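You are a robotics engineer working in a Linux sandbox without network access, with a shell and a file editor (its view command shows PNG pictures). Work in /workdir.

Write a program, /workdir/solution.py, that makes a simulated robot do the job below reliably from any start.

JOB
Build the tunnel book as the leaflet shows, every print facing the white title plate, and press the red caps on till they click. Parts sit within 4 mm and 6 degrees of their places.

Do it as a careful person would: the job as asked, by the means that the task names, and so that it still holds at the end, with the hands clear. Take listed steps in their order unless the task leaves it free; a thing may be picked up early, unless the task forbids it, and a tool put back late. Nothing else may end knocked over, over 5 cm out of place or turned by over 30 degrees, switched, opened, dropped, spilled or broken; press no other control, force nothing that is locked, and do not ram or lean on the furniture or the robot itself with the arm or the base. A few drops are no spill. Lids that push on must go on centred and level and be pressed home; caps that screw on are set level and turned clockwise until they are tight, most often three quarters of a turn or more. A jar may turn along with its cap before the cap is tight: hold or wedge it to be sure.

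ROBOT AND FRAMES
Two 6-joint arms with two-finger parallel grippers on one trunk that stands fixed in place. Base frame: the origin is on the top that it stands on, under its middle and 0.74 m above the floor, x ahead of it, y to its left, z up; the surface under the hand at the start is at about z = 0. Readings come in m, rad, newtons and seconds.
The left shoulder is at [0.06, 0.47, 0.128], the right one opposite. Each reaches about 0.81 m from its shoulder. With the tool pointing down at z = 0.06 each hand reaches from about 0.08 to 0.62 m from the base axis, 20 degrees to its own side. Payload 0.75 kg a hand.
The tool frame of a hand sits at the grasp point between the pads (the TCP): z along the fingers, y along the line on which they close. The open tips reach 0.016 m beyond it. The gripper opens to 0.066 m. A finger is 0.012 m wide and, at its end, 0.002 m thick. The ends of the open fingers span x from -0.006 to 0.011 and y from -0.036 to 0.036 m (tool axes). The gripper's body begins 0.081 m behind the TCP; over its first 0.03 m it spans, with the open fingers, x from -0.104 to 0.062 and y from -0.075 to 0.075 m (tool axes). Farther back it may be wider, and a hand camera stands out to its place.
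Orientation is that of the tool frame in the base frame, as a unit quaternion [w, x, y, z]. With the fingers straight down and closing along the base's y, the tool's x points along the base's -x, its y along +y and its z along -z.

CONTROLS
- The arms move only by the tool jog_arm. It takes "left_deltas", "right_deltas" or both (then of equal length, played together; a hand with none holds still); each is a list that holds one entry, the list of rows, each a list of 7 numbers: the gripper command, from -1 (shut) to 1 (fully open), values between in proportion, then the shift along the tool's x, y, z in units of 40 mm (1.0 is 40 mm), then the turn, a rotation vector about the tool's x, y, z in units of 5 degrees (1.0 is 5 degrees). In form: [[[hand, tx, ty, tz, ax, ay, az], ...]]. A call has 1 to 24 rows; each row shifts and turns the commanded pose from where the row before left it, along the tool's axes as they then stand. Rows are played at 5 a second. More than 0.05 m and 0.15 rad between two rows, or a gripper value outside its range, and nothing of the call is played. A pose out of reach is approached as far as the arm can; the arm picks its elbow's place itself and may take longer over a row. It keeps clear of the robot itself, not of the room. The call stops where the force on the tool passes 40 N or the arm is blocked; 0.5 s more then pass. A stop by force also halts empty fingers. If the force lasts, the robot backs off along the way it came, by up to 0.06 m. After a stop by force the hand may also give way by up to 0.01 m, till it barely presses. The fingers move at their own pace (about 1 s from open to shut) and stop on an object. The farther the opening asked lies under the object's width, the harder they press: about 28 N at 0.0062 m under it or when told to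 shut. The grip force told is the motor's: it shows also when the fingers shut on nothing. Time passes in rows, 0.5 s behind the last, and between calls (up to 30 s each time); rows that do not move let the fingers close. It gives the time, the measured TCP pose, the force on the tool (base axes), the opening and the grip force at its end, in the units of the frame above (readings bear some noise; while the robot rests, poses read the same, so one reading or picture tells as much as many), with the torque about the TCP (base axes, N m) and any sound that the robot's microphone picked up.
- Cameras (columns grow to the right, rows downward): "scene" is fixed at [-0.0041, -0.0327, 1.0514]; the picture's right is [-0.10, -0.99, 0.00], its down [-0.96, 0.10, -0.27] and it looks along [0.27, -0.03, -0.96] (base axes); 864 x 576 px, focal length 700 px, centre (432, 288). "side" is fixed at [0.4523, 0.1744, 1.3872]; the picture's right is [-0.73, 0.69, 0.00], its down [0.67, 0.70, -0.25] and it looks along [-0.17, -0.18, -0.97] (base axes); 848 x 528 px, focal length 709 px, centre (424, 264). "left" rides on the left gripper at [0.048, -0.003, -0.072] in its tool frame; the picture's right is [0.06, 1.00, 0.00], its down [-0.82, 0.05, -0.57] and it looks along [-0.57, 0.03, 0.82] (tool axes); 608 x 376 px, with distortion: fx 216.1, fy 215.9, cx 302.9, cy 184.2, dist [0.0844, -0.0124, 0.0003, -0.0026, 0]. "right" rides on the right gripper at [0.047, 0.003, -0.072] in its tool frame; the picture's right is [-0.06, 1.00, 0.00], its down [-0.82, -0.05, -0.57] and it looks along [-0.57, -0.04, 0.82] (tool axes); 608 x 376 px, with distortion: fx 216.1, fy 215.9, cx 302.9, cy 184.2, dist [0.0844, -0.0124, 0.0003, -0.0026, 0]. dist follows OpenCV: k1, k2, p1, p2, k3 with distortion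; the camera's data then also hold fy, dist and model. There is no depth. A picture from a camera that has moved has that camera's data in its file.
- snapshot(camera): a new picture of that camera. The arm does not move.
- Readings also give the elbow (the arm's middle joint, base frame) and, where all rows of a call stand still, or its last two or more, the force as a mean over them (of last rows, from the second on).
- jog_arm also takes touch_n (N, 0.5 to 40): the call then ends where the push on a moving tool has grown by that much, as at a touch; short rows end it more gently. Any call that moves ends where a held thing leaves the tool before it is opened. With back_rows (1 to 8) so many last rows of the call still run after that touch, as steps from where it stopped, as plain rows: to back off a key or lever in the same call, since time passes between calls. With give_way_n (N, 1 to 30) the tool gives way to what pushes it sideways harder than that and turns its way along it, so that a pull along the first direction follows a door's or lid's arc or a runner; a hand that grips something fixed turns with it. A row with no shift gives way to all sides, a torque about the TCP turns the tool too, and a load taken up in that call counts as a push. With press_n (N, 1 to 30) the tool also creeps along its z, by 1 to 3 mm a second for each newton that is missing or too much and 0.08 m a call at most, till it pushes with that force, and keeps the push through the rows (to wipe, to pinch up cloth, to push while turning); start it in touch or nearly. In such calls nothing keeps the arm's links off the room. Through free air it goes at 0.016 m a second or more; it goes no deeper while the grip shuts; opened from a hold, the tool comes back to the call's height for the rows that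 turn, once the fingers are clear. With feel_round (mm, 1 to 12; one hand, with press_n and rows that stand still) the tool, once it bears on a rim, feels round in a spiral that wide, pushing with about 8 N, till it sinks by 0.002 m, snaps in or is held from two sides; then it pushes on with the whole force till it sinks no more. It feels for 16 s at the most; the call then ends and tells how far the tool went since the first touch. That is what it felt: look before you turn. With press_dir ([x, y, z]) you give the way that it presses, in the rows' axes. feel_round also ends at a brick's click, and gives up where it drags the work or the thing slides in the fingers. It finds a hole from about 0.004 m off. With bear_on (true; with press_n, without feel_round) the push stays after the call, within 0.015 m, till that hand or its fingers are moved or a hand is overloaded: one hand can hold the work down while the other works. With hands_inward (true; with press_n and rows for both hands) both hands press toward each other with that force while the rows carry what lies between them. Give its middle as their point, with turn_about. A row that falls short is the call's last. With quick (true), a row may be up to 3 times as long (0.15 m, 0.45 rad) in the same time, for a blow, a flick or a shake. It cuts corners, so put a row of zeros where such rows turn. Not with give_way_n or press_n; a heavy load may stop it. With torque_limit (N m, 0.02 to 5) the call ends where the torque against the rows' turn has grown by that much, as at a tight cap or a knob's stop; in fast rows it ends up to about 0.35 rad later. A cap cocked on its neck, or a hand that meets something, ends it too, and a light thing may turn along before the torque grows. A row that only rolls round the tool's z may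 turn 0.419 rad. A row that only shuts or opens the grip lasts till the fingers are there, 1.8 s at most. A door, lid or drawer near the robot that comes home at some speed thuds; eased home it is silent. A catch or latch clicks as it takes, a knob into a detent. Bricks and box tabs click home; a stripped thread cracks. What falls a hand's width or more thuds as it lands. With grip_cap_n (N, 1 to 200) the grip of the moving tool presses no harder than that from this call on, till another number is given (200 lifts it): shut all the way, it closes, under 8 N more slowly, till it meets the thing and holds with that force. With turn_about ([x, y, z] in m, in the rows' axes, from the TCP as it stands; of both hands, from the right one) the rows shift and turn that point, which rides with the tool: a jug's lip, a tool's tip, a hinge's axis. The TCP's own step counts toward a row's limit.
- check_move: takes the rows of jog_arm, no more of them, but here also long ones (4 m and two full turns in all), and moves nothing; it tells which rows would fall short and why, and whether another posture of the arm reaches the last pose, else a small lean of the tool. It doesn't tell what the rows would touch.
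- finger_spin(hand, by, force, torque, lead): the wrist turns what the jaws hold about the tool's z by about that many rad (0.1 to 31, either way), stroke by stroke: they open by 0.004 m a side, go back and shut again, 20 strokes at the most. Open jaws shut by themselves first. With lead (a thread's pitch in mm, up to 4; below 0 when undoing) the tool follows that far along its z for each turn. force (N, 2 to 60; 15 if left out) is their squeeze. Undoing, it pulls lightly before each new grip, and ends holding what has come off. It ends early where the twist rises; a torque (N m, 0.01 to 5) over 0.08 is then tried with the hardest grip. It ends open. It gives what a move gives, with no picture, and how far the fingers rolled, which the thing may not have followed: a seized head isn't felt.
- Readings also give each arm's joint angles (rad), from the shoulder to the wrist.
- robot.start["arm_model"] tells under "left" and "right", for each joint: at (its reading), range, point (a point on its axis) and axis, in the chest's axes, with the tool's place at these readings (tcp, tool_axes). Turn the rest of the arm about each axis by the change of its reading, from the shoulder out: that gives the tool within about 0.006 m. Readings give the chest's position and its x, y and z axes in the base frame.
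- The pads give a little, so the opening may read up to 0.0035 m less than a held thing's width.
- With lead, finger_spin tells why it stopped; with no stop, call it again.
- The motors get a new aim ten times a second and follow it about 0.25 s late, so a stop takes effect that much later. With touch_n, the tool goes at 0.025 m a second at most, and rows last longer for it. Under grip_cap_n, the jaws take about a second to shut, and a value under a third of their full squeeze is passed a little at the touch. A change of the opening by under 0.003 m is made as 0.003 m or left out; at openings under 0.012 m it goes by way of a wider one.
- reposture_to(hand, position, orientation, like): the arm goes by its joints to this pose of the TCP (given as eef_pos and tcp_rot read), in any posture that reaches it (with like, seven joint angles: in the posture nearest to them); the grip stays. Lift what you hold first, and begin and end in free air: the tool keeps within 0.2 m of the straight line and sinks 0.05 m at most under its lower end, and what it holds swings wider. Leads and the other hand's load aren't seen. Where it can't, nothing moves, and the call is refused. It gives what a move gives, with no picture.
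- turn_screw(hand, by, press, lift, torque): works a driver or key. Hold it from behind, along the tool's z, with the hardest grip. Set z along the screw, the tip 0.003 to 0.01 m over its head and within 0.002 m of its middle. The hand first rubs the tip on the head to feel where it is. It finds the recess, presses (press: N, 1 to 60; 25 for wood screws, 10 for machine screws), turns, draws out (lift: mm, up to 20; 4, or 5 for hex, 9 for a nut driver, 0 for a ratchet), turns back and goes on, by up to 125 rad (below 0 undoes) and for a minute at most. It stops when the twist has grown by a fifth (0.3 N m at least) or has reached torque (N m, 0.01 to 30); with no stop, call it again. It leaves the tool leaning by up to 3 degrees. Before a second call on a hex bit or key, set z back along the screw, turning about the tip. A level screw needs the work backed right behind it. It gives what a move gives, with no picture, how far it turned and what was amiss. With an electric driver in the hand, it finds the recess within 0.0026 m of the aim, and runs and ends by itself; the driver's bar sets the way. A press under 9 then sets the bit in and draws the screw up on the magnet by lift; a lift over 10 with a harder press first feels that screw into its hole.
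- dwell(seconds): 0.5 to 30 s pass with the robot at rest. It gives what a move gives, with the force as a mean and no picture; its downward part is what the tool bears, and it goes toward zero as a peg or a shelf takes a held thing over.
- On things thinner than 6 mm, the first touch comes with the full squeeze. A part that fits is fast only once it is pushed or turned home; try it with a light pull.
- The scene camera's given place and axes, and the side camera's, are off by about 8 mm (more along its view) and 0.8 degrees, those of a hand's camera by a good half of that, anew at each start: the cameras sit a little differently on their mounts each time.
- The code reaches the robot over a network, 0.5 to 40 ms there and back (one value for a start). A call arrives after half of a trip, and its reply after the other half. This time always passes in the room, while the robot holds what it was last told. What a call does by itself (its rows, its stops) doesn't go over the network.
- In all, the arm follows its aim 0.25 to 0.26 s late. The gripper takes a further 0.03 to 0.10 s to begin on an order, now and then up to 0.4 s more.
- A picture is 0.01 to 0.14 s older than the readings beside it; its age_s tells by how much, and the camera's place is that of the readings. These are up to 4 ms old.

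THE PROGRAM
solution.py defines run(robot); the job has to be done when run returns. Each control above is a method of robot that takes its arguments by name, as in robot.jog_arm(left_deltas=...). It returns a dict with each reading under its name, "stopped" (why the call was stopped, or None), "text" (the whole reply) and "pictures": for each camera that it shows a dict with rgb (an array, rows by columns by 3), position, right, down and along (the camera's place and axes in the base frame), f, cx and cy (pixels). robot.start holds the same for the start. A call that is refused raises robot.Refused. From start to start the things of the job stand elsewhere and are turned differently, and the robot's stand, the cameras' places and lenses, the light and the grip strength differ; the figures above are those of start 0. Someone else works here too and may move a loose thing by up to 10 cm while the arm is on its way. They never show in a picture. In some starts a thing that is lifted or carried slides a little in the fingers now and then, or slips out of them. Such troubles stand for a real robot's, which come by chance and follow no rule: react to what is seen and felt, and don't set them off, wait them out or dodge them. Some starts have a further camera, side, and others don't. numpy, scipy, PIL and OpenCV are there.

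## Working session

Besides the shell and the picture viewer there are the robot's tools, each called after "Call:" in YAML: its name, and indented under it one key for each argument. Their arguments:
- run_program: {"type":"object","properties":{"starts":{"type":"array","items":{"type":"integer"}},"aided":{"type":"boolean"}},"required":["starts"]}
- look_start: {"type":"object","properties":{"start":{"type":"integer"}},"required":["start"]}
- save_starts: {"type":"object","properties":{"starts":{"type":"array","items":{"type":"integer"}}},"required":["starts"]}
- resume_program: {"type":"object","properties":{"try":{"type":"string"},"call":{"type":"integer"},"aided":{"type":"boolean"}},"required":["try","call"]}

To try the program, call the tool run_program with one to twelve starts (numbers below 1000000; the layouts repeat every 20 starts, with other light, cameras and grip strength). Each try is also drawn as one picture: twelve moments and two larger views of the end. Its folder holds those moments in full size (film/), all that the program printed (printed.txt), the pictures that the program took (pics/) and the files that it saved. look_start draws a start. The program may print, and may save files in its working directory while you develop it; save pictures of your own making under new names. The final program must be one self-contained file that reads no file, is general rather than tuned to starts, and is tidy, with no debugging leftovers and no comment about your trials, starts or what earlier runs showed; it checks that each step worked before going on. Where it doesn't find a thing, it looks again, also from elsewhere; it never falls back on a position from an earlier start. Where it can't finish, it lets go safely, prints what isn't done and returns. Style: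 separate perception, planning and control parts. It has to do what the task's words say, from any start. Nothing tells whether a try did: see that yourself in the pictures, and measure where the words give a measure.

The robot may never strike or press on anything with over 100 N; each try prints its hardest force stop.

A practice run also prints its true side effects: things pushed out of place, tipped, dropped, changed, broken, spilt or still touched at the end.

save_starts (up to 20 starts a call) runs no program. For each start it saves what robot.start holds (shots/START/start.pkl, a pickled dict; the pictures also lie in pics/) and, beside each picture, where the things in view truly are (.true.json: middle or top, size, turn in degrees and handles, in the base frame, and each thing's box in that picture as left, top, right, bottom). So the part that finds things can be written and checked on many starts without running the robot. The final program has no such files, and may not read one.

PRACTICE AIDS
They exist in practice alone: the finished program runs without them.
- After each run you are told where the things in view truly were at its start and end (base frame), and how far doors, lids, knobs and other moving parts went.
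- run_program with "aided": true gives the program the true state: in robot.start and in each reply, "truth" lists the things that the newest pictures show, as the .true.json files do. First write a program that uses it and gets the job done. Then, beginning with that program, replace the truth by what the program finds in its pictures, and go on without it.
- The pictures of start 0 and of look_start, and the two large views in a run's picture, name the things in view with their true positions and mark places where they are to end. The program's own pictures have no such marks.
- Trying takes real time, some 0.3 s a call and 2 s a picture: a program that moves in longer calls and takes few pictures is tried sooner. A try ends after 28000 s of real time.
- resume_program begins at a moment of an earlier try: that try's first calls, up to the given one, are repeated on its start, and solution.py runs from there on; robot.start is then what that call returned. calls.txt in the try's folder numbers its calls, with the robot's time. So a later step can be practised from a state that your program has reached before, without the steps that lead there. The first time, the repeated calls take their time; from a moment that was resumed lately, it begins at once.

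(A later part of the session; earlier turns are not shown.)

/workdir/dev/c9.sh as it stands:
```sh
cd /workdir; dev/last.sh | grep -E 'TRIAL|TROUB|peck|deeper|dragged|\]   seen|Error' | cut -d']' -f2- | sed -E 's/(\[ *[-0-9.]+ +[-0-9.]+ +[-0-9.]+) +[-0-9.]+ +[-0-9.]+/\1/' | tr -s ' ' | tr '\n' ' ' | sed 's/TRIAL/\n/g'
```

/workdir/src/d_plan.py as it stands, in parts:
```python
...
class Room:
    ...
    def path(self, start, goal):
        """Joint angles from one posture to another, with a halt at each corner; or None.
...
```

Call:
run_program:
  starts: [232,233,234,235,236,237,238,239,240,241,242,243]
  aided: false

```text
start 232: the program ran to its end; ended at 1046 s after 733 calls; force stops 0; side effects: none; picture: runs/051_start232/film.png
truly, at the start (base frame, m): black scene card middle [0.325, 0.25, 0.071], turned -90.0 degrees; green scene card middle [0.445, 0.25, 0.071], turned -90.0 degrees; teal scene card middle [0.245, 0.25, 0.071], turned -90.0 degrees; blue scene card middle [0.365, 0.25, 0.071], turned -90.0 degrees; purple scene card middle [0.285, 0.25, 0.071], turned -90.0 degrees; orange scene card middle [0.405, 0.25, 0.071], turned -90.0 degrees; pillar middle [0.255, -0.13, 0.08], turned 90.0 degrees; pillar middle [0.315, -0.13, 0.08], turned 90.0 degrees; pillar middle [0.375, -0.13, 0.08], turned 90.0 degrees; pillar middle [0.435, -0.13, 0.08], turned 90.0 degrees; top rail middle [0.335, -0.252, 0.023], turned -90.0 degrees; top rail middle [0.403, -0.364, 0.021], turned 102.0 degrees; red end cap middle [0.357, -0.212, 0.027], turned -100.0 degrees; red end cap middle [0.156, -0.204, 0.009], turned 63.0 degrees; red end cap middle [0.47, -0.123, 0.027], turned 15.0 degrees; red end cap middle [0.505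, -0.192, 0.027], turned -175.0 degrees
truly, at the end (base frame, m): black scene card middle [0.28, 0.02, 0.077], turned -90.0 degrees; green scene card middle [0.304, 0.02, 0.077], turned -90.0 degrees; teal scene card middle [0.326, 0.02, 0.077], turned -90.0 degrees; blue scene card middle [0.348, 0.02, 0.077], turned -90.0 degrees; purple scene card middle [0.368, 0.02, 0.077], turned -90.0 degrees; orange scene card middle [0.392, 0.021, 0.077], turned -90.0 degrees; pillar middle [0.263, -0.048, 0.086], turned 103.0 degrees; pillar middle [0.407, 0.088, 0.086], turned -2.0 degrees; pillar middle [0.263, 0.089, 0.086], turned 47.0 degrees; pillar middle [0.406, -0.048, 0.086], turned 165.0 degrees; top rail middle [0.335, -0.048, 0.135], turned -90.0 degrees; top rail middle [0.336, 0.088, 0.135], turned -90.0 degrees; red end cap middle [0.263, -0.048, 0.148], turned -83.0 degrees; red end cap middle [0.407, 0.088, 0.148], turned -169.0 degrees; red end cap middle [0.263, 0.089, 0.148], turned 118.0 degrees; red end cap middle [0.407, -0.048, 0.148], turned 25.0 degrees

start 233: the program ran to its end; ended at 1028 s after 686 calls; force stops 0; side effects: none; picture: runs/051_start233/film.png
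truly, at the start (base frame, m): black scene card middle [0.325, 0.25, 0.071], turned -90.0 degrees; green scene card middle [0.445, 0.25, 0.071], turned -90.0 degrees; teal scene card middle [0.245, 0.25, 0.071], turned -90.0 degrees; blue scene card middle [0.365, 0.25, 0.071], turned -90.0 degrees; purple scene card middle [0.285, 0.25, 0.071], turned -90.0 degrees; orange scene card middle [0.405, 0.25, 0.071], turned -90.0 degrees; pillar middle [0.255, -0.13, 0.08], turned 90.0 degrees; pillar middle [0.315, -0.13, 0.08], turned 90.0 degrees; pillar middle [0.375, -0.13, 0.08], turned 90.0 degrees; pillar middle [0.435, -0.13, 0.08], turned 90.0 degrees; top rail middle [0.335, -0.252, 0.023], turned -90.0 degrees; top rail middle [0.373, -0.358, 0.023], turned 121.0 degrees; red end cap middle [0.175, -0.208, 0.009], turned 94.0 degrees; red end cap middle [0.171, -0.154, 0.009], turned 43.0 degrees; red end cap middle [0.492, -0.086, 0.027], turned 52.0 degrees; red end cap middle [0.435, -0.192, 0.027], turned 90.0 degrees
truly, at the end (base frame, m): black scene card middle [0.278, 0.02, 0.077], turned -90.0 degrees; green scene card middle [0.304, 0.021, 0.077], turned -90.0 degrees; teal scene card middle [0.323, 0.021, 0.077], turned -90.0 degrees; blue scene card middle [0.348, 0.02, 0.077], turned -90.0 degrees; purple scene card middle [0.367, 0.02, 0.077], turned -90.0 degrees; orange scene card middle [0.389, 0.02, 0.077], turned -90.0 degrees; pillar middle [0.263, -0.047, 0.086], turned 74.0 degrees; pillar middle [0.407, 0.088, 0.086], turned 103.0 degrees; pillar middle [0.262, 0.089, 0.086], turned -147.0 degrees; pillar middle [0.406, -0.047, 0.086], turned 149.0 degrees; top rail middle [0.334, -0.047, 0.135], turned -90.0 degrees; top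 rail middle [0.335, 0.089, 0.135], turned -90.0 degrees; red end cap middle [0.262, 0.089, 0.148], turned 35.0 degrees; red end cap middle [0.407, 0.088, 0.148], turned -35.0 degrees; red end cap middle [0.263, -0.047, 0.148], turned 116.0 degrees; red end cap middle [0.406, -0.047, 0.148], turned -134.0 degrees

start 234: the program ran to its end; ended at 1289 s after 870 calls; force stops 0; side effects: none; picture: runs/051_start234/film.png
truly, at the start (base frame, m): black scene card middle [0.275, 0.25, 0.071], turned -90.0 degrees; green scene card middle [0.395, 0.25, 0.071], turned -90.0 degrees; teal scene card middle [0.195, 0.25, 0.071], turned -90.0 degrees; blue scene card middle [0.315, 0.25, 0.071], turned -90.0 degrees; purple scene card middle [0.235, 0.25, 0.071], turned -90.0 degrees; orange scene card middle [0.355, 0.25, 0.071], turned -90.0 degrees; pillar middle [0.205, -0.13, 0.08], turned 90.0 degrees; pillar middle [0.265, -0.13, 0.08], turned 90.0 degrees; pillar middle [0.325, -0.13, 0.08], turned 90.0 degrees; pillar middle [0.385, -0.13, 0.08], turned 90.0 degrees; top rail middle [0.387, -0.226, 0.023], turned -93.0 degrees; top rail middle [0.288, -0.37, 0.02], turned -43.0 degrees; red end cap middle [0.223, -0.222, 0.027], turned -98.0 degrees; red end cap middle [0.103, -0.151, 0.009], turned 180.0 degrees; red end cap middle [0.468, -0.108, 0.027], turned 111.0 degrees; red end cap middle [0.415, -0.087, 0.027], turned 159.0 degrees
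truly, at the end (base frame, m): black scene card middle [0.23, 0.021, 0.077], turned -90.0 degrees; green scene card middle [0.254, 0.02, 0.077], turned -90.0 degrees; teal scene card middle [0.274, 0.019, 0.077], turned -90.0 degrees; blue scene card middle [0.296, 0.02, 0.077], turned -90.0 degrees; purple scene card middle [0.32, 0.019, 0.077], turned -90.0 degrees; orange scene card middle [0.342, 0.019, 0.077], turned -90.0 degrees; pillar middle [0.213, -0.047, 0.086], turned 95.0 degrees; pillar middle [0.357, 0.088, 0.086], turned 168.0 degrees; pillar middle [0.214, 0.089, 0.086], turned -122.0 degrees; pillar middle [0.356, -0.048, 0.086], turned 139.0 degrees; top rail middle [0.284, -0.047, 0.135], turned 90.0 degrees; top rail middle [0.286, 0.089, 0.135], turned 89.0 degrees; red end cap middle [0.213, -0.047, 0.148], turned -72.0 degrees; red end cap middle [0.357, 0.088, 0.148], turned 0.0 degrees; red end cap middle [0.356, -0.048, 0.148], turned -121.0 degrees; red end cap middle [0.214, 0.089, 0.148], turned 179.0 degrees

start 235: the program ran to its end; ended at 1003 s after 712 calls; force stops 0; side effects: none; picture: runs/051_start235/film.png
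truly, at the start (base frame, m): black scene card middle [0.325, 0.15, 0.071], turned -90.0 degrees; green scene card middle [0.445, 0.15, 0.071], turned -90.0 degrees; teal scene card middle [0.245, 0.15, 0.071], turned -90.0 degrees; blue scene card middle [0.365, 0.15, 0.071], turned -90.0 degrees; purple scene card middle [0.285, 0.15, 0.071], turned -90.0 degrees; orange scene card middle [0.405, 0.15, 0.071], turned -90.0 degrees; pillar middle [0.255, -0.23, 0.08], turned 90.0 degrees; pillar middle [0.315, -0.23, 0.08], turned 90.0 degrees; pillar middle [0.375, -0.23, 0.08], turned 90.0 degrees; pillar middle [0.435, -0.23, 0.08], turned 90.0 degrees; top rail middle [0.335, -0.352, 0.023], turned -90.0 degrees; top rail middle [0.335, -0.418, 0.023], turned -90.0 degrees; red end cap middle [0.245, -0.304, 0.027], turned 100.0 degrees; red end cap middle [0.174, -0.26, 0.009], turned -34.0 degrees; red end cap middle [0.509, -0.219, 0.027], turned 149.0 degrees; red end cap middle [0.477, -0.297, 0.027], turned 169.0 degrees
truly, at the end (base frame, m): black scene card middle [0.28, -0.081, 0.077], turned -90.0 degrees; green scene card middle [0.304, -0.081, 0.077], turned -90.0 degrees; teal scene card middle [0.326, -0.08, 0.077], turned -90.0 degrees; blue scene card middle [0.348, -0.081, 0.077], turned -90.0 degrees; purple scene card middle [0.368, -0.081, 0.077], turned -90.0 degrees; orange scene card middle [0.392, -0.08, 0.077], turned -90.0 degrees; pillar middle [0.262, -0.148, 0.086], turned 132.0 degrees; pillar middle [0.408, -0.013, 0.086], turned 14.0 degrees; pillar middle [0.263, -0.011, 0.086], turned 90.0 degrees; pillar middle [0.407, -0.149, 0.086], turned -177.0 degrees; top rail middle [0.336, -0.012, 0.135], turned -91.0 degrees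; top rail middle [0.335, -0.148, 0.135], turned -90.0 degrees; red end cap middle [0.262, -0.148, 0.148], turned 43.0 degrees; red end cap middle [0.407, -0.149, 0.148], turned -72.0 degrees; red end cap middle [0.263, -0.011, 0.148], turned -130.0 degrees; red end cap middle [0.408, -0.013, 0.148], turned -92.0 degrees

start 236: the program ran to its end; ended at 1033 s after 706 calls; force stops 0; side effects: none; picture: runs/051_start236/film.png
truly, at the start (base frame, m): black scene card middle [0.275, 0.25, 0.071], turned -90.0 degrees; green scene card middle [0.395, 0.25, 0.071], turned -90.0 degrees; teal scene card middle [0.195, 0.25, 0.071], turned -90.0 degrees; blue scene card middle [0.315, 0.25, 0.071], turned -90.0 degrees; purple scene card middle [0.235, 0.25, 0.071], turned -90.0 degrees; orange scene card middle [0.355, 0.25, 0.071], turned -90.0 degrees; pillar middle [0.205, -0.13, 0.08], turned 90.0 degrees; pillar middle [0.265, -0.13, 0.08], turned 90.0 degrees; pillar middle [0.325, -0.13, 0.08], turned 90.0 degrees; pillar middle [0.385, -0.13, 0.08], turned 90.0 degrees; top rail middle [0.285, -0.252, 0.023], turned -90.0 degrees; top rail middle [0.285, -0.318, 0.023], turned -90.0 degrees; red end cap middle [0.185, -0.21, 0.027], turned 14.0 degrees; red end cap middle [0.145, -0.217, 0.009], turned -143.0 degrees; red end cap middle [0.325, -0.192, 0.027], turned 90.0 degrees; red end cap middle [0.413, 0.012, 0.027], turned -82.0 degrees
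truly, at the end (base frame, m): black scene card middle [0.23, 0.02, 0.077], turned -90.0 degrees; green scene card middle [0.252, 0.019, 0.077], turned -90.0 degrees; teal scene card middle [0.276, 0.019, 0.077], turned -90.0 degrees; blue scene card middle [0.298, 0.019, 0.077], turned -90.0 degrees; purple scene card middle [0.318, 0.019, 0.077], turned -90.0 degrees; orange scene card middle [0.34, 0.019, 0.077], turned -90.0 degrees; pillar middle [0.213, -0.048, 0.086], turned 90.0 degrees; pillar middle [0.358, 0.087, 0.086], turned 17.0 degrees; pillar middle [0.214, 0.088, 0.086], turned 90.0 degrees; pillar middle [0.356, -0.049, 0.086], turned 136.0 degrees; top rail middle [0.285, 0.088, 0.135], turned 89.0 degrees; top rail middle [0.285, -0.049, 0.135], turned -90.0 degrees; red end cap middle [0.214, 0.088, 0.148], turned 114.0 degrees; red end cap middle [0.212, -0.048, 0.148], turned -82.0 degrees; red end cap middle [0.357, -0.049, 0.148], turned 110.0 degrees; red end cap middle [0.358, 0.087, 0.148], turned 80.0 degrees

start 237: the program ran to its end; ended at 1001 s after 688 calls; force stops 0; side effects: none; picture: runs/051_start237/film.png
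truly, at the start (base frame, m): black scene card middle [0.325, 0.25, 0.071], turned -90.0 degrees; green scene card middle [0.445, 0.25, 0.071], turned -90.0 degrees; teal scene card middle [0.245, 0.25, 0.071], turned -90.0 degrees; blue scene card middle [0.365, 0.25, 0.071], turned -90.0 degrees; purple scene card middle [0.285, 0.25, 0.071], turned -90.0 degrees; orange scene card middle [0.405, 0.25, 0.071], turned -90.0 degrees; pillar middle [0.255, -0.13, 0.08], turned 90.0 degrees; pillar middle [0.315, -0.13, 0.08], turned 90.0 degrees; pillar middle [0.375, -0.13, 0.08], turned 90.0 degrees; pillar middle [0.435, -0.13, 0.08], turned 90.0 degrees; top rail middle [0.468, -0.301, 0.023], turned 173.0 degrees; top rail middle [0.33, -0.368, 0.021], turned -40.0 degrees; red end cap middle [0.151, -0.224, 0.009], turned 76.0 degrees; red end cap middle [0.187, -0.182, 0.009], turned 26.0 degrees; red end cap middle [0.509, -0.187, 0.027], turned -28.0 degrees; red end cap middle [0.504, -0.151, 0.027], turned -80.0 degrees
truly, at the end (base frame, m): black scene card middle [0.28, 0.021, 0.077], turned -90.0 degrees; green scene card middle [0.304, 0.022, 0.077], turned -90.0 degrees; teal scene card middle [0.324, 0.021, 0.077], turned -90.0 degrees; blue scene card middle [0.348, 0.022, 0.077], turned -90.0 degrees; purple scene card middle [0.369, 0.021, 0.077], turned -90.0 degrees; orange scene card middle [0.391, 0.021, 0.077], turned -90.0 degrees; pillar middle [0.263, -0.047, 0.086], turned 102.0 degrees; pillar middle [0.407, 0.089, 0.086], turned -4.0 degrees; pillar middle [0.263, 0.089, 0.086], turned 77.0 degrees; pillar middle [0.407, -0.047, 0.086], turned 164.0 degrees; top rail middle [0.335, -0.047, 0.135], turned 91.0 degrees; top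 rail middle [0.335, 0.089, 0.135], turned 90.0 degrees; red end cap middle [0.407, 0.089, 0.148], turned 132.0 degrees; red end cap middle [0.262, -0.047, 0.148], turned 87.0 degrees; red end cap middle [0.407, -0.047, 0.148], turned -179.0 degrees; red end cap middle [0.263, 0.089, 0.148], turned 80.0 degrees

start 238: the program ran to its end; ended at 1092 s after 726 calls; force stops 0; side effects: none; picture: runs/051_start238/film.png
truly, at the start (base frame, m): black scene card middle [0.325, 0.25, 0.071], turned -90.0 degrees; green scene card middle [0.445, 0.25, 0.071], turned -90.0 degrees; teal scene card middle [0.245, 0.25, 0.071], turned -90.0 degrees; blue scene card middle [0.365, 0.25, 0.071], turned -90.0 degrees; purple scene card middle [0.285, 0.25, 0.071], turned -90.0 degrees; orange scene card middle [0.405, 0.25, 0.071], turned -90.0 degrees; pillar middle [0.255, -0.13, 0.08], turned 90.0 degrees; pillar middle [0.315, -0.13, 0.08], turned 90.0 degrees; pillar middle [0.375, -0.13, 0.08], turned 90.0 degrees; pillar middle [0.435, -0.13, 0.08], turned 90.0 degrees; top rail middle [0.335, -0.252, 0.023], turned -90.0 degrees; top rail middle [0.4, -0.347, 0.023], turned -54.0 degrees; red end cap middle [0.19, -0.155, 0.009], turned -148.0 degrees; red end cap middle [0.15, -0.206, 0.009], turned -92.0 degrees; red end cap middle [0.485, -0.164, 0.027], turned 75.0 degrees; red end cap middle [0.496, -0.094, 0.027], turned -87.0 degrees
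truly, at the end (base frame, m): black scene card middle [0.279, 0.02, 0.077], turned -90.0 degrees; green scene card middle [0.301, 0.021, 0.077], turned -90.0 degrees; teal scene card middle [0.323, 0.02, 0.077], turned -90.0 degrees; blue scene card middle [0.347, 0.021, 0.077], turned -90.0 degrees; purple scene card middle [0.369, 0.021, 0.077], turned -90.0 degrees; orange scene card middle [0.392, 0.02, 0.077], turned -90.0 degrees; pillar middle [0.262, -0.047, 0.086], turned 88.0 degrees; pillar middle [0.407, 0.089, 0.086], turned -3.0 degrees; pillar middle [0.262, 0.089, 0.086], turned 103.0 degrees; pillar middle [0.406, -0.047, 0.086], turned 147.0 degrees; top rail middle [0.334, -0.047, 0.135], turned 90.0 degrees; top rail middle [0.334, 0.089, 0.135], turned -90.0 degrees; red end cap middle [0.262, -0.047, 0.148], turned 110.0 degrees; red end cap middle [0.407, 0.089, 0.148], turned 90.0 degrees; red end cap middle [0.406, -0.047, 0.148], turned 173.0 degrees; red end cap middle [0.262, 0.089, 0.148], turned 155.0 degrees

start 239: the program ran to its end; ended at 1014 s after 693 calls; force stops 0; side effects: none; picture: runs/051_start239/film.png
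truly, at the start (base frame, m): black scene card middle [0.325, 0.2, 0.071], turned -90.0 degrees; green scene card middle [0.445, 0.2, 0.071], turned -90.0 degrees; teal scene card middle [0.245, 0.2, 0.071], turned -90.0 degrees; blue scene card middle [0.365, 0.2, 0.071], turned -90.0 degrees; purple scene card middle [0.285, 0.2, 0.071], turned -90.0 degrees; orange scene card middle [0.405, 0.2, 0.071], turned -90.0 degrees; pillar middle [0.255, -0.18, 0.08], turned 90.0 degrees; pillar middle [0.315, -0.18, 0.08], turned 90.0 degrees; pillar middle [0.375, -0.18, 0.08], turned 90.0 degrees; pillar middle [0.435, -0.18, 0.08], turned 90.0 degrees; top rail middle [0.358, -0.305, 0.023], turned -81.0 degrees; top rail middle [0.417, -0.408, 0.023], turned -91.0 degrees; red end cap middle [0.174, -0.283, 0.009], turned 175.0 degrees; red end cap middle [0.173, -0.199, 0.009], turned 42.0 degrees; red end cap middle [0.518, -0.081, 0.027], turned 142.0 degrees; red end cap middle [0.492, -0.014, 0.027], turned -168.0 degrees
truly, at the end (base frame, m): black scene card middle [0.28, -0.029, 0.077], turned -90.0 degrees; green scene card middle [0.304, -0.029, 0.077], turned -90.0 degrees; teal scene card middle [0.323, -0.03, 0.077], turned -90.0 degrees; blue scene card middle [0.346, -0.03, 0.077], turned -90.0 degrees; purple scene card middle [0.37, -0.029, 0.077], turned -90.0 degrees; orange scene card middle [0.391, -0.03, 0.077], turned -90.0 degrees; pillar middle [0.263, -0.097, 0.086], turned 57.0 degrees; pillar middle [0.407, 0.038, 0.086], turned 31.0 degrees; pillar middle [0.263, 0.039, 0.086], turned 107.0 degrees; pillar middle [0.406, -0.098, 0.086], turned -180.0 degrees; top rail middle [0.335, -0.098, 0.135], turned -90.0 degrees; top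 rail middle [0.336, 0.039, 0.135], turned -90.0 degrees; red end cap middle [0.263, -0.097, 0.148], turned 174.0 degrees; red end cap middle [0.263, 0.039, 0.148], turned 147.0 degrees; red end cap middle [0.406, -0.098, 0.148], turned -53.0 degrees; red end cap middle [0.407, 0.038, 0.148], turned 114.0 degrees

start 240: the program ran to its end; ended at 1065 s after 737 calls; force stops 0; side effects: none; picture: runs/051_start240/film.png
truly, at the start (base frame, m): black scene card middle [0.325, 0.2, 0.071], turned -90.0 degrees; green scene card middle [0.445, 0.2, 0.071], turned -90.0 degrees; teal scene card middle [0.245, 0.2, 0.071], turned -90.0 degrees; blue scene card middle [0.365, 0.2, 0.071], turned -90.0 degrees; purple scene card middle [0.285, 0.2, 0.071], turned -90.0 degrees; orange scene card middle [0.405, 0.2, 0.071], turned -90.0 degrees; pillar middle [0.255, -0.18, 0.08], turned 90.0 degrees; pillar middle [0.315, -0.18, 0.08], turned 90.0 degrees; pillar middle [0.375, -0.18, 0.08], turned 90.0 degrees; pillar middle [0.435, -0.18, 0.08], turned 90.0 degrees; top rail middle [0.335, -0.302, 0.023], turned -90.0 degrees; top rail middle [0.383, -0.419, 0.019], turned -74.0 degrees; red end cap middle [0.185, -0.273, 0.009], turned 177.0 degrees; red end cap middle [0.159, -0.186, 0.009], turned 9.0 degrees; red end cap middle [0.506, -0.245, 0.027], turned 35.0 degrees; red end cap middle [0.472, -0.088, 0.027], turned 53.0 degrees
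truly, at the end (base frame, m): black scene card middle [0.278, -0.029, 0.077], turned -90.0 degrees; green scene card middle [0.304, -0.029, 0.077], turned -90.0 degrees; teal scene card middle [0.326, -0.031, 0.077], turned -90.0 degrees; blue scene card middle [0.348, -0.03, 0.077], turned -90.0 degrees; purple scene card middle [0.37, -0.031, 0.077], turned -90.0 degrees; orange scene card middle [0.39, -0.03, 0.077], turned -90.0 degrees; pillar middle [0.263, -0.097, 0.086], turned 57.0 degrees; pillar middle [0.408, 0.038, 0.086], turned 85.0 degrees; pillar middle [0.264, 0.039, 0.086], turned 169.0 degrees; pillar middle [0.407, -0.098, 0.086], turned -180.0 degrees; top rail middle [0.334, -0.098, 0.135], turned -91.0 degrees; top rail middle [0.336, 0.039, 0.135], turned -90.0 degrees; red end cap middle [0.407, -0.098, 0.148], turned -163.0 degrees; red end cap middle [0.264, 0.039, 0.148], turned -113.0 degrees; red end cap middle [0.263, -0.097, 0.148], turned 35.0 degrees; red end cap middle [0.408, 0.038, 0.148], turned 71.0 degrees

start 241: the program ran to its end; ended at 1038 s after 737 calls; force stops 0; side effects: none; picture: runs/051_start241/film.png
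truly, at the start (base frame, m): black scene card middle [0.325, 0.25, 0.071], turned -90.0 degrees; green scene card middle [0.445, 0.25, 0.071], turned -90.0 degrees; teal scene card middle [0.245, 0.25, 0.071], turned -90.0 degrees; blue scene card middle [0.365, 0.25, 0.071], turned -90.0 degrees; purple scene card middle [0.285, 0.25, 0.071], turned -90.0 degrees; orange scene card middle [0.405, 0.25, 0.071], turned -90.0 degrees; pillar middle [0.255, -0.13, 0.08], turned 90.0 degrees; pillar middle [0.315, -0.13, 0.08], turned 90.0 degrees; pillar middle [0.375, -0.13, 0.08], turned 90.0 degrees; pillar middle [0.435, -0.13, 0.08], turned 90.0 degrees; top rail middle [0.345, -0.253, 0.023], turned -105.0 degrees; top rail middle [0.418, -0.335, 0.023], turned 98.0 degrees; red end cap middle [0.166, -0.232, 0.009], turned 78.0 degrees; red end cap middle [0.315, -0.192, 0.027], turned 90.0 degrees; red end cap middle [0.479, -0.182, 0.027], turned -34.0 degrees; red end cap middle [0.479, -0.038, 0.027], turned -51.0 degrees
truly, at the end (base frame, m): black scene card middle [0.28, 0.021, 0.077], turned -90.0 degrees; green scene card middle [0.302, 0.02, 0.077], turned -90.0 degrees; teal scene card middle [0.322, 0.021, 0.077], turned -90.0 degrees; blue scene card middle [0.347, 0.02, 0.077], turned -90.0 degrees; purple scene card middle [0.37, 0.021, 0.077], turned -90.0 degrees; orange scene card middle [0.392, 0.021, 0.077], turned -90.0 degrees; pillar middle [0.263, -0.047, 0.086], turned 45.0 degrees; pillar middle [0.407, 0.088, 0.086], turned 67.0 degrees; pillar middle [0.263, 0.088, 0.086], turned 137.0 degrees; pillar middle [0.407, -0.048, 0.086], turned 164.0 degrees; top rail middle [0.335, -0.047, 0.135], turned -90.0 degrees; top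 rail middle [0.336, 0.088, 0.135], turned -90.0 degrees; red end cap middle [0.407, -0.048, 0.148], turned -169.0 degrees; red end cap middle [0.263, -0.047, 0.148], turned 109.0 degrees; red end cap middle [0.407, 0.088, 0.148], turned 47.0 degrees; red end cap middle [0.263, 0.088, 0.148], turned 89.0 degrees

start 242: the program ran to its end; ended at 964 s after 667 calls; force stops 0; side effects: none; picture: runs/051_start242/film.png
truly, at the start (base frame, m): black scene card middle [0.325, 0.15, 0.071], turned -90.0 degrees; green scene card middle [0.445, 0.15, 0.071], turned -90.0 degrees; teal scene card middle [0.245, 0.15, 0.071], turned -90.0 degrees; blue scene card middle [0.365, 0.15, 0.071], turned -90.0 degrees; purple scene card middle [0.285, 0.15, 0.071], turned -90.0 degrees; orange scene card middle [0.405, 0.15, 0.071], turned -90.0 degrees; pillar middle [0.255, -0.23, 0.08], turned 90.0 degrees; pillar middle [0.315, -0.23, 0.08], turned 90.0 degrees; pillar middle [0.375, -0.23, 0.08], turned 90.0 degrees; pillar middle [0.435, -0.23, 0.08], turned 90.0 degrees; top rail middle [0.335, -0.352, 0.023], turned -90.0 degrees; top rail middle [0.431, -0.44, 0.023], turned 92.0 degrees; red end cap middle [0.16, -0.287, 0.009], turned -162.0 degrees; red end cap middle [0.206, -0.324, 0.027], turned 175.0 degrees; red end cap middle [0.478, -0.213, 0.027], turned -116.0 degrees; red end cap middle [0.512, -0.277, 0.027], turned -179.0 degrees
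truly, at the end (base frame, m): black scene card middle [0.28, -0.079, 0.077], turned -90.0 degrees; green scene card middle [0.304, -0.079, 0.077], turned -90.0 degrees; teal scene card middle [0.325, -0.08, 0.077], turned -90.0 degrees; blue scene card middle [0.348, -0.08, 0.077], turned -90.0 degrees; purple scene card middle [0.369, -0.08, 0.077], turned -90.0 degrees; orange scene card middle [0.387, -0.08, 0.077], turned -90.0 degrees; pillar middle [0.263, -0.148, 0.086], turned 133.0 degrees; pillar middle [0.407, -0.011, 0.086], turned 15.0 degrees; pillar middle [0.263, -0.011, 0.086], turned 87.0 degrees; pillar middle [0.406, -0.148, 0.086], turned 146.0 degrees; top rail middle [0.334, -0.147, 0.135], turned -90.0 degrees; top rail middle [0.334, -0.011, 0.135], turned 90.0 degrees; red end cap middle [0.406, -0.148, 0.148], turned 177.0 degrees; red end cap middle [0.263, -0.148, 0.148], turned -165.0 degrees; red end cap middle [0.407, -0.011, 0.148], turned 145.0 degrees; red end cap middle [0.263, -0.011, 0.148], turned -77.0 degrees

start 243: the program ran to its end; ended at 1088 s after 770 calls; force stops 0; side effects: none; picture: runs/051_start243/film.png
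truly, at the start (base frame, m): black scene card middle [0.325, 0.25, 0.071], turned -90.0 degrees; green scene card middle [0.445, 0.25, 0.071], turned -90.0 degrees; teal scene card middle [0.245, 0.25, 0.071], turned -90.0 degrees; blue scene card middle [0.365, 0.25, 0.071], turned -90.0 degrees; purple scene card middle [0.285, 0.25, 0.071], turned -90.0 degrees; orange scene card middle [0.405, 0.25, 0.071], turned -90.0 degrees; pillar middle [0.255, -0.13, 0.08], turned 90.0 degrees; pillar middle [0.315, -0.13, 0.08], turned 90.0 degrees; pillar middle [0.375, -0.13, 0.08], turned 90.0 degrees; pillar middle [0.435, -0.13, 0.08], turned 90.0 degrees; top rail middle [0.335, -0.252, 0.023], turned -90.0 degrees; top rail middle [0.357, -0.356, 0.023], turned -65.0 degrees; red end cap middle [0.163, -0.188, 0.009], turned -107.0 degrees; red end cap middle [0.232, -0.211, 0.027], turned -58.0 degrees; red end cap middle [0.501, -0.167, 0.027], turned 139.0 degrees; red end cap middle [0.474, 0.098, 0.027], turned -140.0 degrees
truly, at the end (base frame, m): black scene card middle [0.282, 0.02, 0.077], turned -90.0 degrees; green scene card middle [0.302, 0.02, 0.077], turned -90.0 degrees; teal scene card middle [0.326, 0.021, 0.077], turned -90.0 degrees; blue scene card middle [0.346, 0.02, 0.077], turned -90.0 degrees; purple scene card middle [0.368, 0.02, 0.077], turned -90.0 degrees; orange scene card middle [0.39, 0.02, 0.077], turned -90.0 degrees; pillar middle [0.263, -0.047, 0.086], turned 134.0 degrees; pillar middle [0.407, 0.088, 0.086], turned 15.0 degrees; pillar middle [0.263, 0.089, 0.086], turned 75.0 degrees; pillar middle [0.407, -0.048, 0.086], turned 147.0 degrees; top rail middle [0.335, 0.089, 0.135], turned 90.0 degrees; top rail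 middle [0.334, -0.048, 0.135], turned 89.0 degrees; red end cap middle [0.263, 0.089, 0.148], turned 33.0 degrees; red end cap middle [0.263, -0.047, 0.148], turned -137.0 degrees; red end cap middle [0.407, -0.048, 0.148], turned -20.0 degrees; red end cap middle [0.407, 0.088, 0.148], turned -161.0 degrees
```

```bash
cd /workdir && cmp solution.py dev/solution_051.py && echo same; ls runs/051_start234; sed -n '1,3p;80,82p' runs/051_start234/calls.txt | cut -c1-260; for d in runs/051_*; do echo "$d printed=$(wc -c < $d/printed.txt) $(grep -ciE 'stop|left the tool' $d/calls.txt) reposture: $(grep -n reposture $d/calls.txt | cut -d: -f1 | tr '\n' ' ')"; done; cat runs/051_*/calls.txt | sed -E 's/[-0-9.]+//g' | cut -c1-120 | sort | uniq -c | sort -rn | head -20
```

```text
same
calls.txt
film
film.png
pics
printed.txt
solution.py
1 0.8 s reposture_to
2 3.3 s jog_arm
3 4.0 s reposture_to
80 162.8 s jog_arm
81 163.5 s jog_arm
82 163.5 s snapshot
runs/051_start232 printed=0 0 reposture: 1 3 
runs/051_start233 printed=0 0 reposture: 1 3 461 
runs/051_start234 printed=0 0 reposture: 1 3 
runs/051_start235 printed=0 0 reposture: 1 3 
runs/051_start236 printed=0 0 reposture: 1 3 
runs/051_start237 printed=0 0 reposture: 1 3 
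runs/051_start238 printed=0 0 reposture: 1 3 
runs/051_start239 printed=0 0 reposture: 1 3 
runs/051_start240 printed=0 0 reposture: 1 3 
runs/051_start241 printed=0 0 reposture: 1 3 
runs/051_start242 printed=0 0 reposture: 1 3 
runs/051_start243 printed=0 0 reposture: 1 3 
   6831   s jog_arm
   1869   s snapshot
     25   s reposture_to
```

View /workdir/runs/051_start234/film.png

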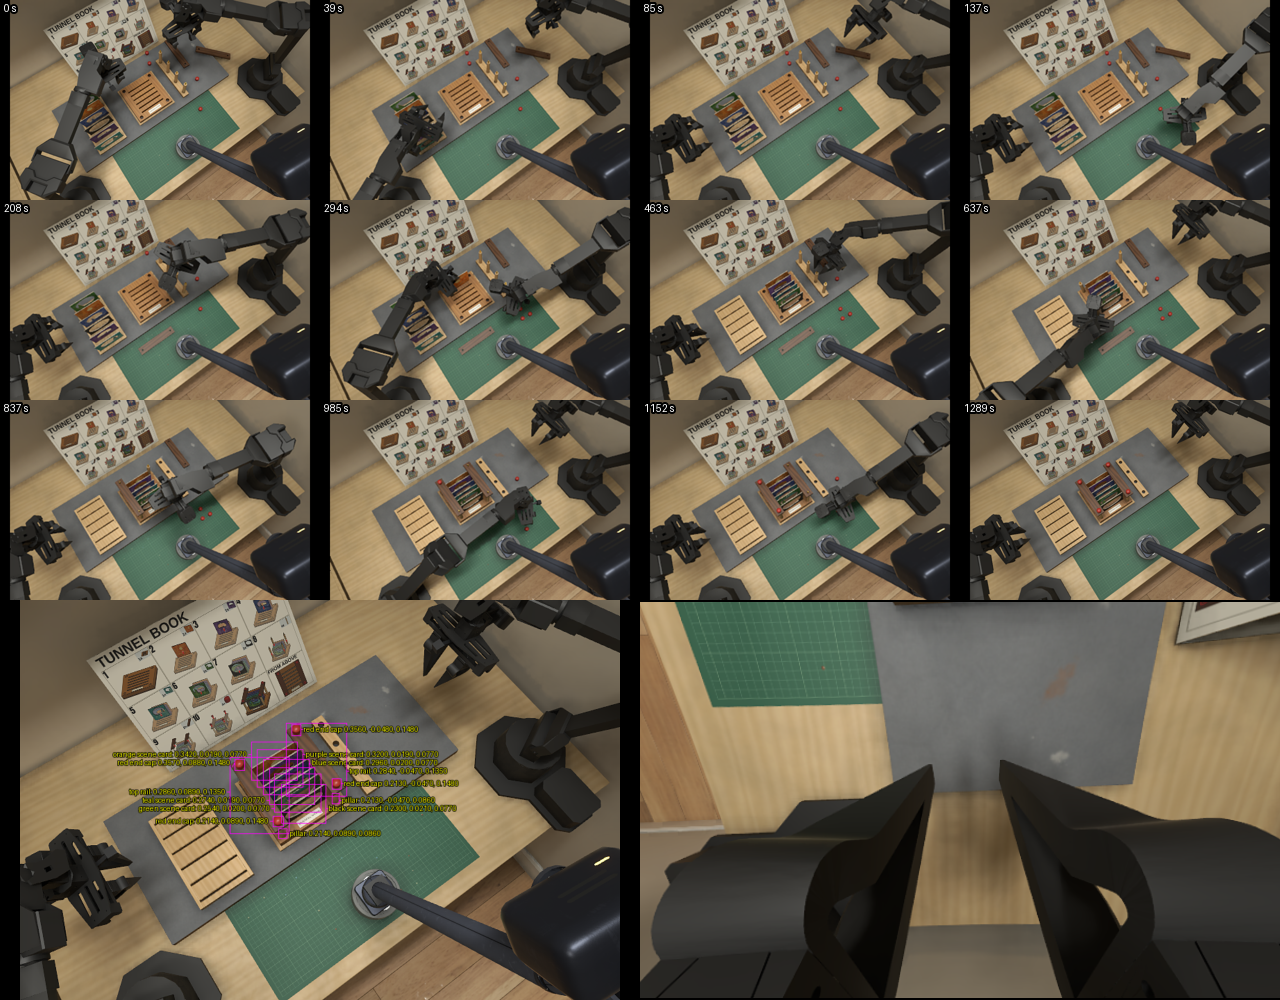

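```bash
cd /workdir && sed -n '446,480p' runs/051_start233/calls.txt | tr '\n' ';'; echo; python3 - <<'E'
import glob,cv2,numpy as np,re,os
d='/workdir/runs/051_start233'
snaps=[int(l.split()[0]) for l in open(d+'/calls.txt') if 'snapshot' in l]
fs=sorted((f for f in glob.glob(d+'/pics/*.png') if not os.path.basename(f).startswith('000')),key=lambda f:int(os.path.basename(f).split('_')[0]))
print(len(snaps),len(fs))
k=next(i for i,c in enumerate(snaps) if c>461)
ims=[]
for i in range(k-3,k+3):
    im=cv2.imread(fs[i]); cv2.putText(im,f'call {snaps[i]} {os.path.basename(fs[i])}',(8,22),0,0.6,(0,255,255),2); ims.append(im)
cv2.imwrite('/workdir/v/c233.png',np.vstack([np.hstack(ims[j:j+2]) for j in (0,2,4)]))
E
```

```text
446 647.9 s jog_arm;447 653.2 s jog_arm;448 656.9 s jog_arm;449 656.9 s snapshot;450 659.8 s jog_arm;451 659.8 s snapshot;452 661.0 s jog_arm;453 666.5 s jog_arm;454 669.8 s jog_arm;455 669.8 s snapshot;456 670.6 s jog_arm;457 671.9 s jog_arm;458 673.0 s jog_arm;459 674.1 s jog_arm;460 675.9 s jog_arm;461 676.7 s reposture_to;462 678.6 s jog_arm;463 683.6 s jog_arm;464 683.6 s snapshot;465 686.0 s jog_arm;466 686.0 s snapshot;467 688.2 s jog_arm;468 688.3 s snapshot;469 693.0 s jog_arm;470 693.0 s snapshot;471 694.9 s jog_arm;472 700.3 s jog_arm;473 704.0 s jog_arm;474 704.0 s snapshot;475 705.0 s jog_arm;476 706.3 s jog_arm;477 707.4 s jog_arm;478 708.3 s jog_arm;479 709.8 s jog_arm;480 710.5 s jog_arm;
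157 157
```

View /workdir/v/c233.png

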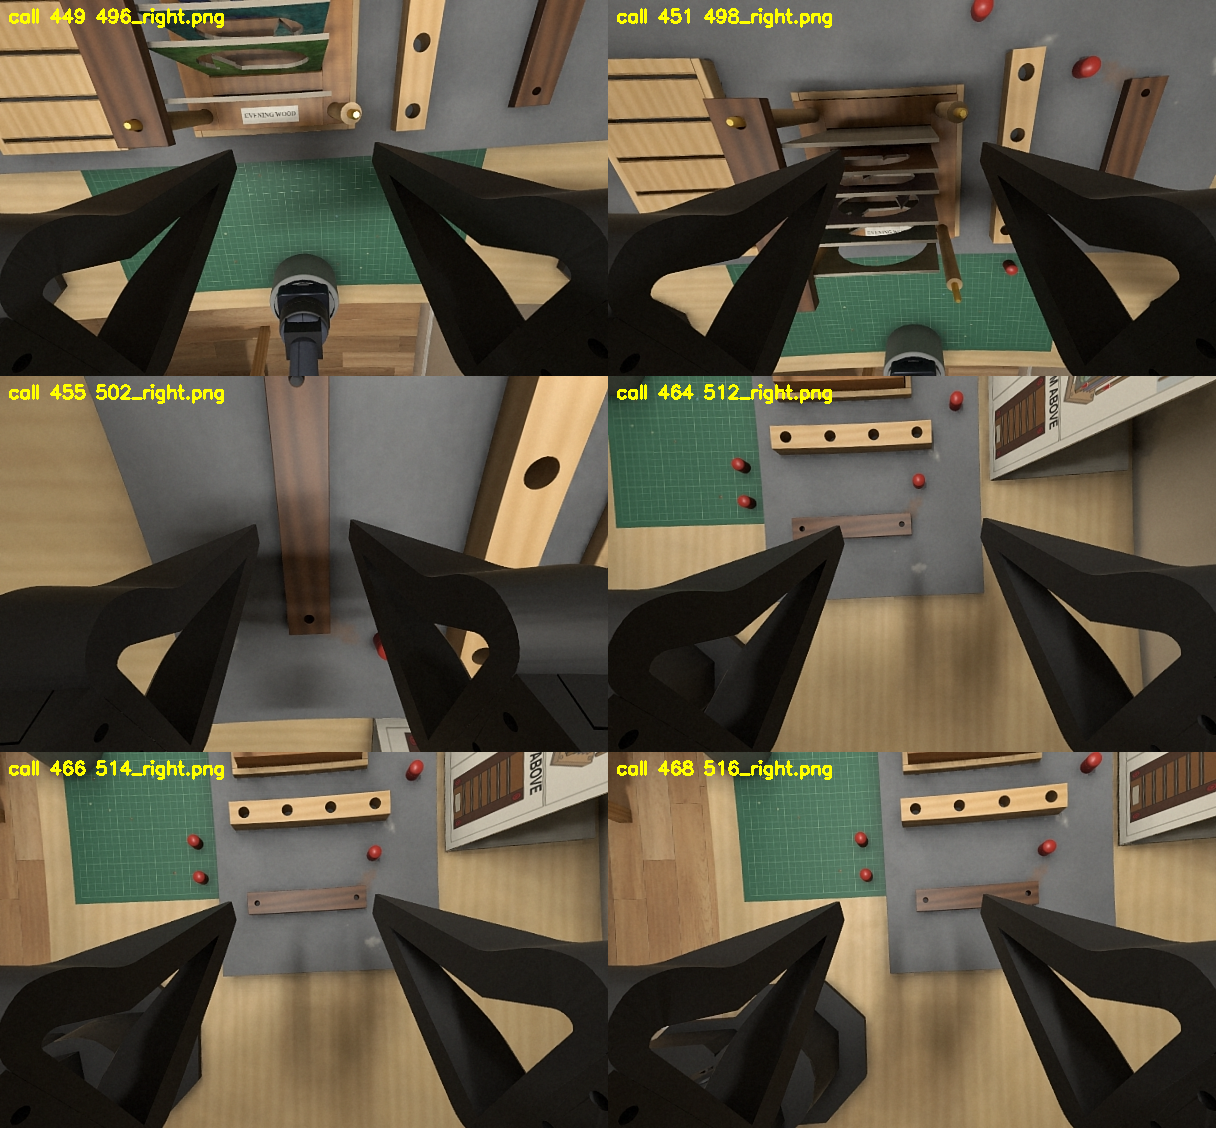

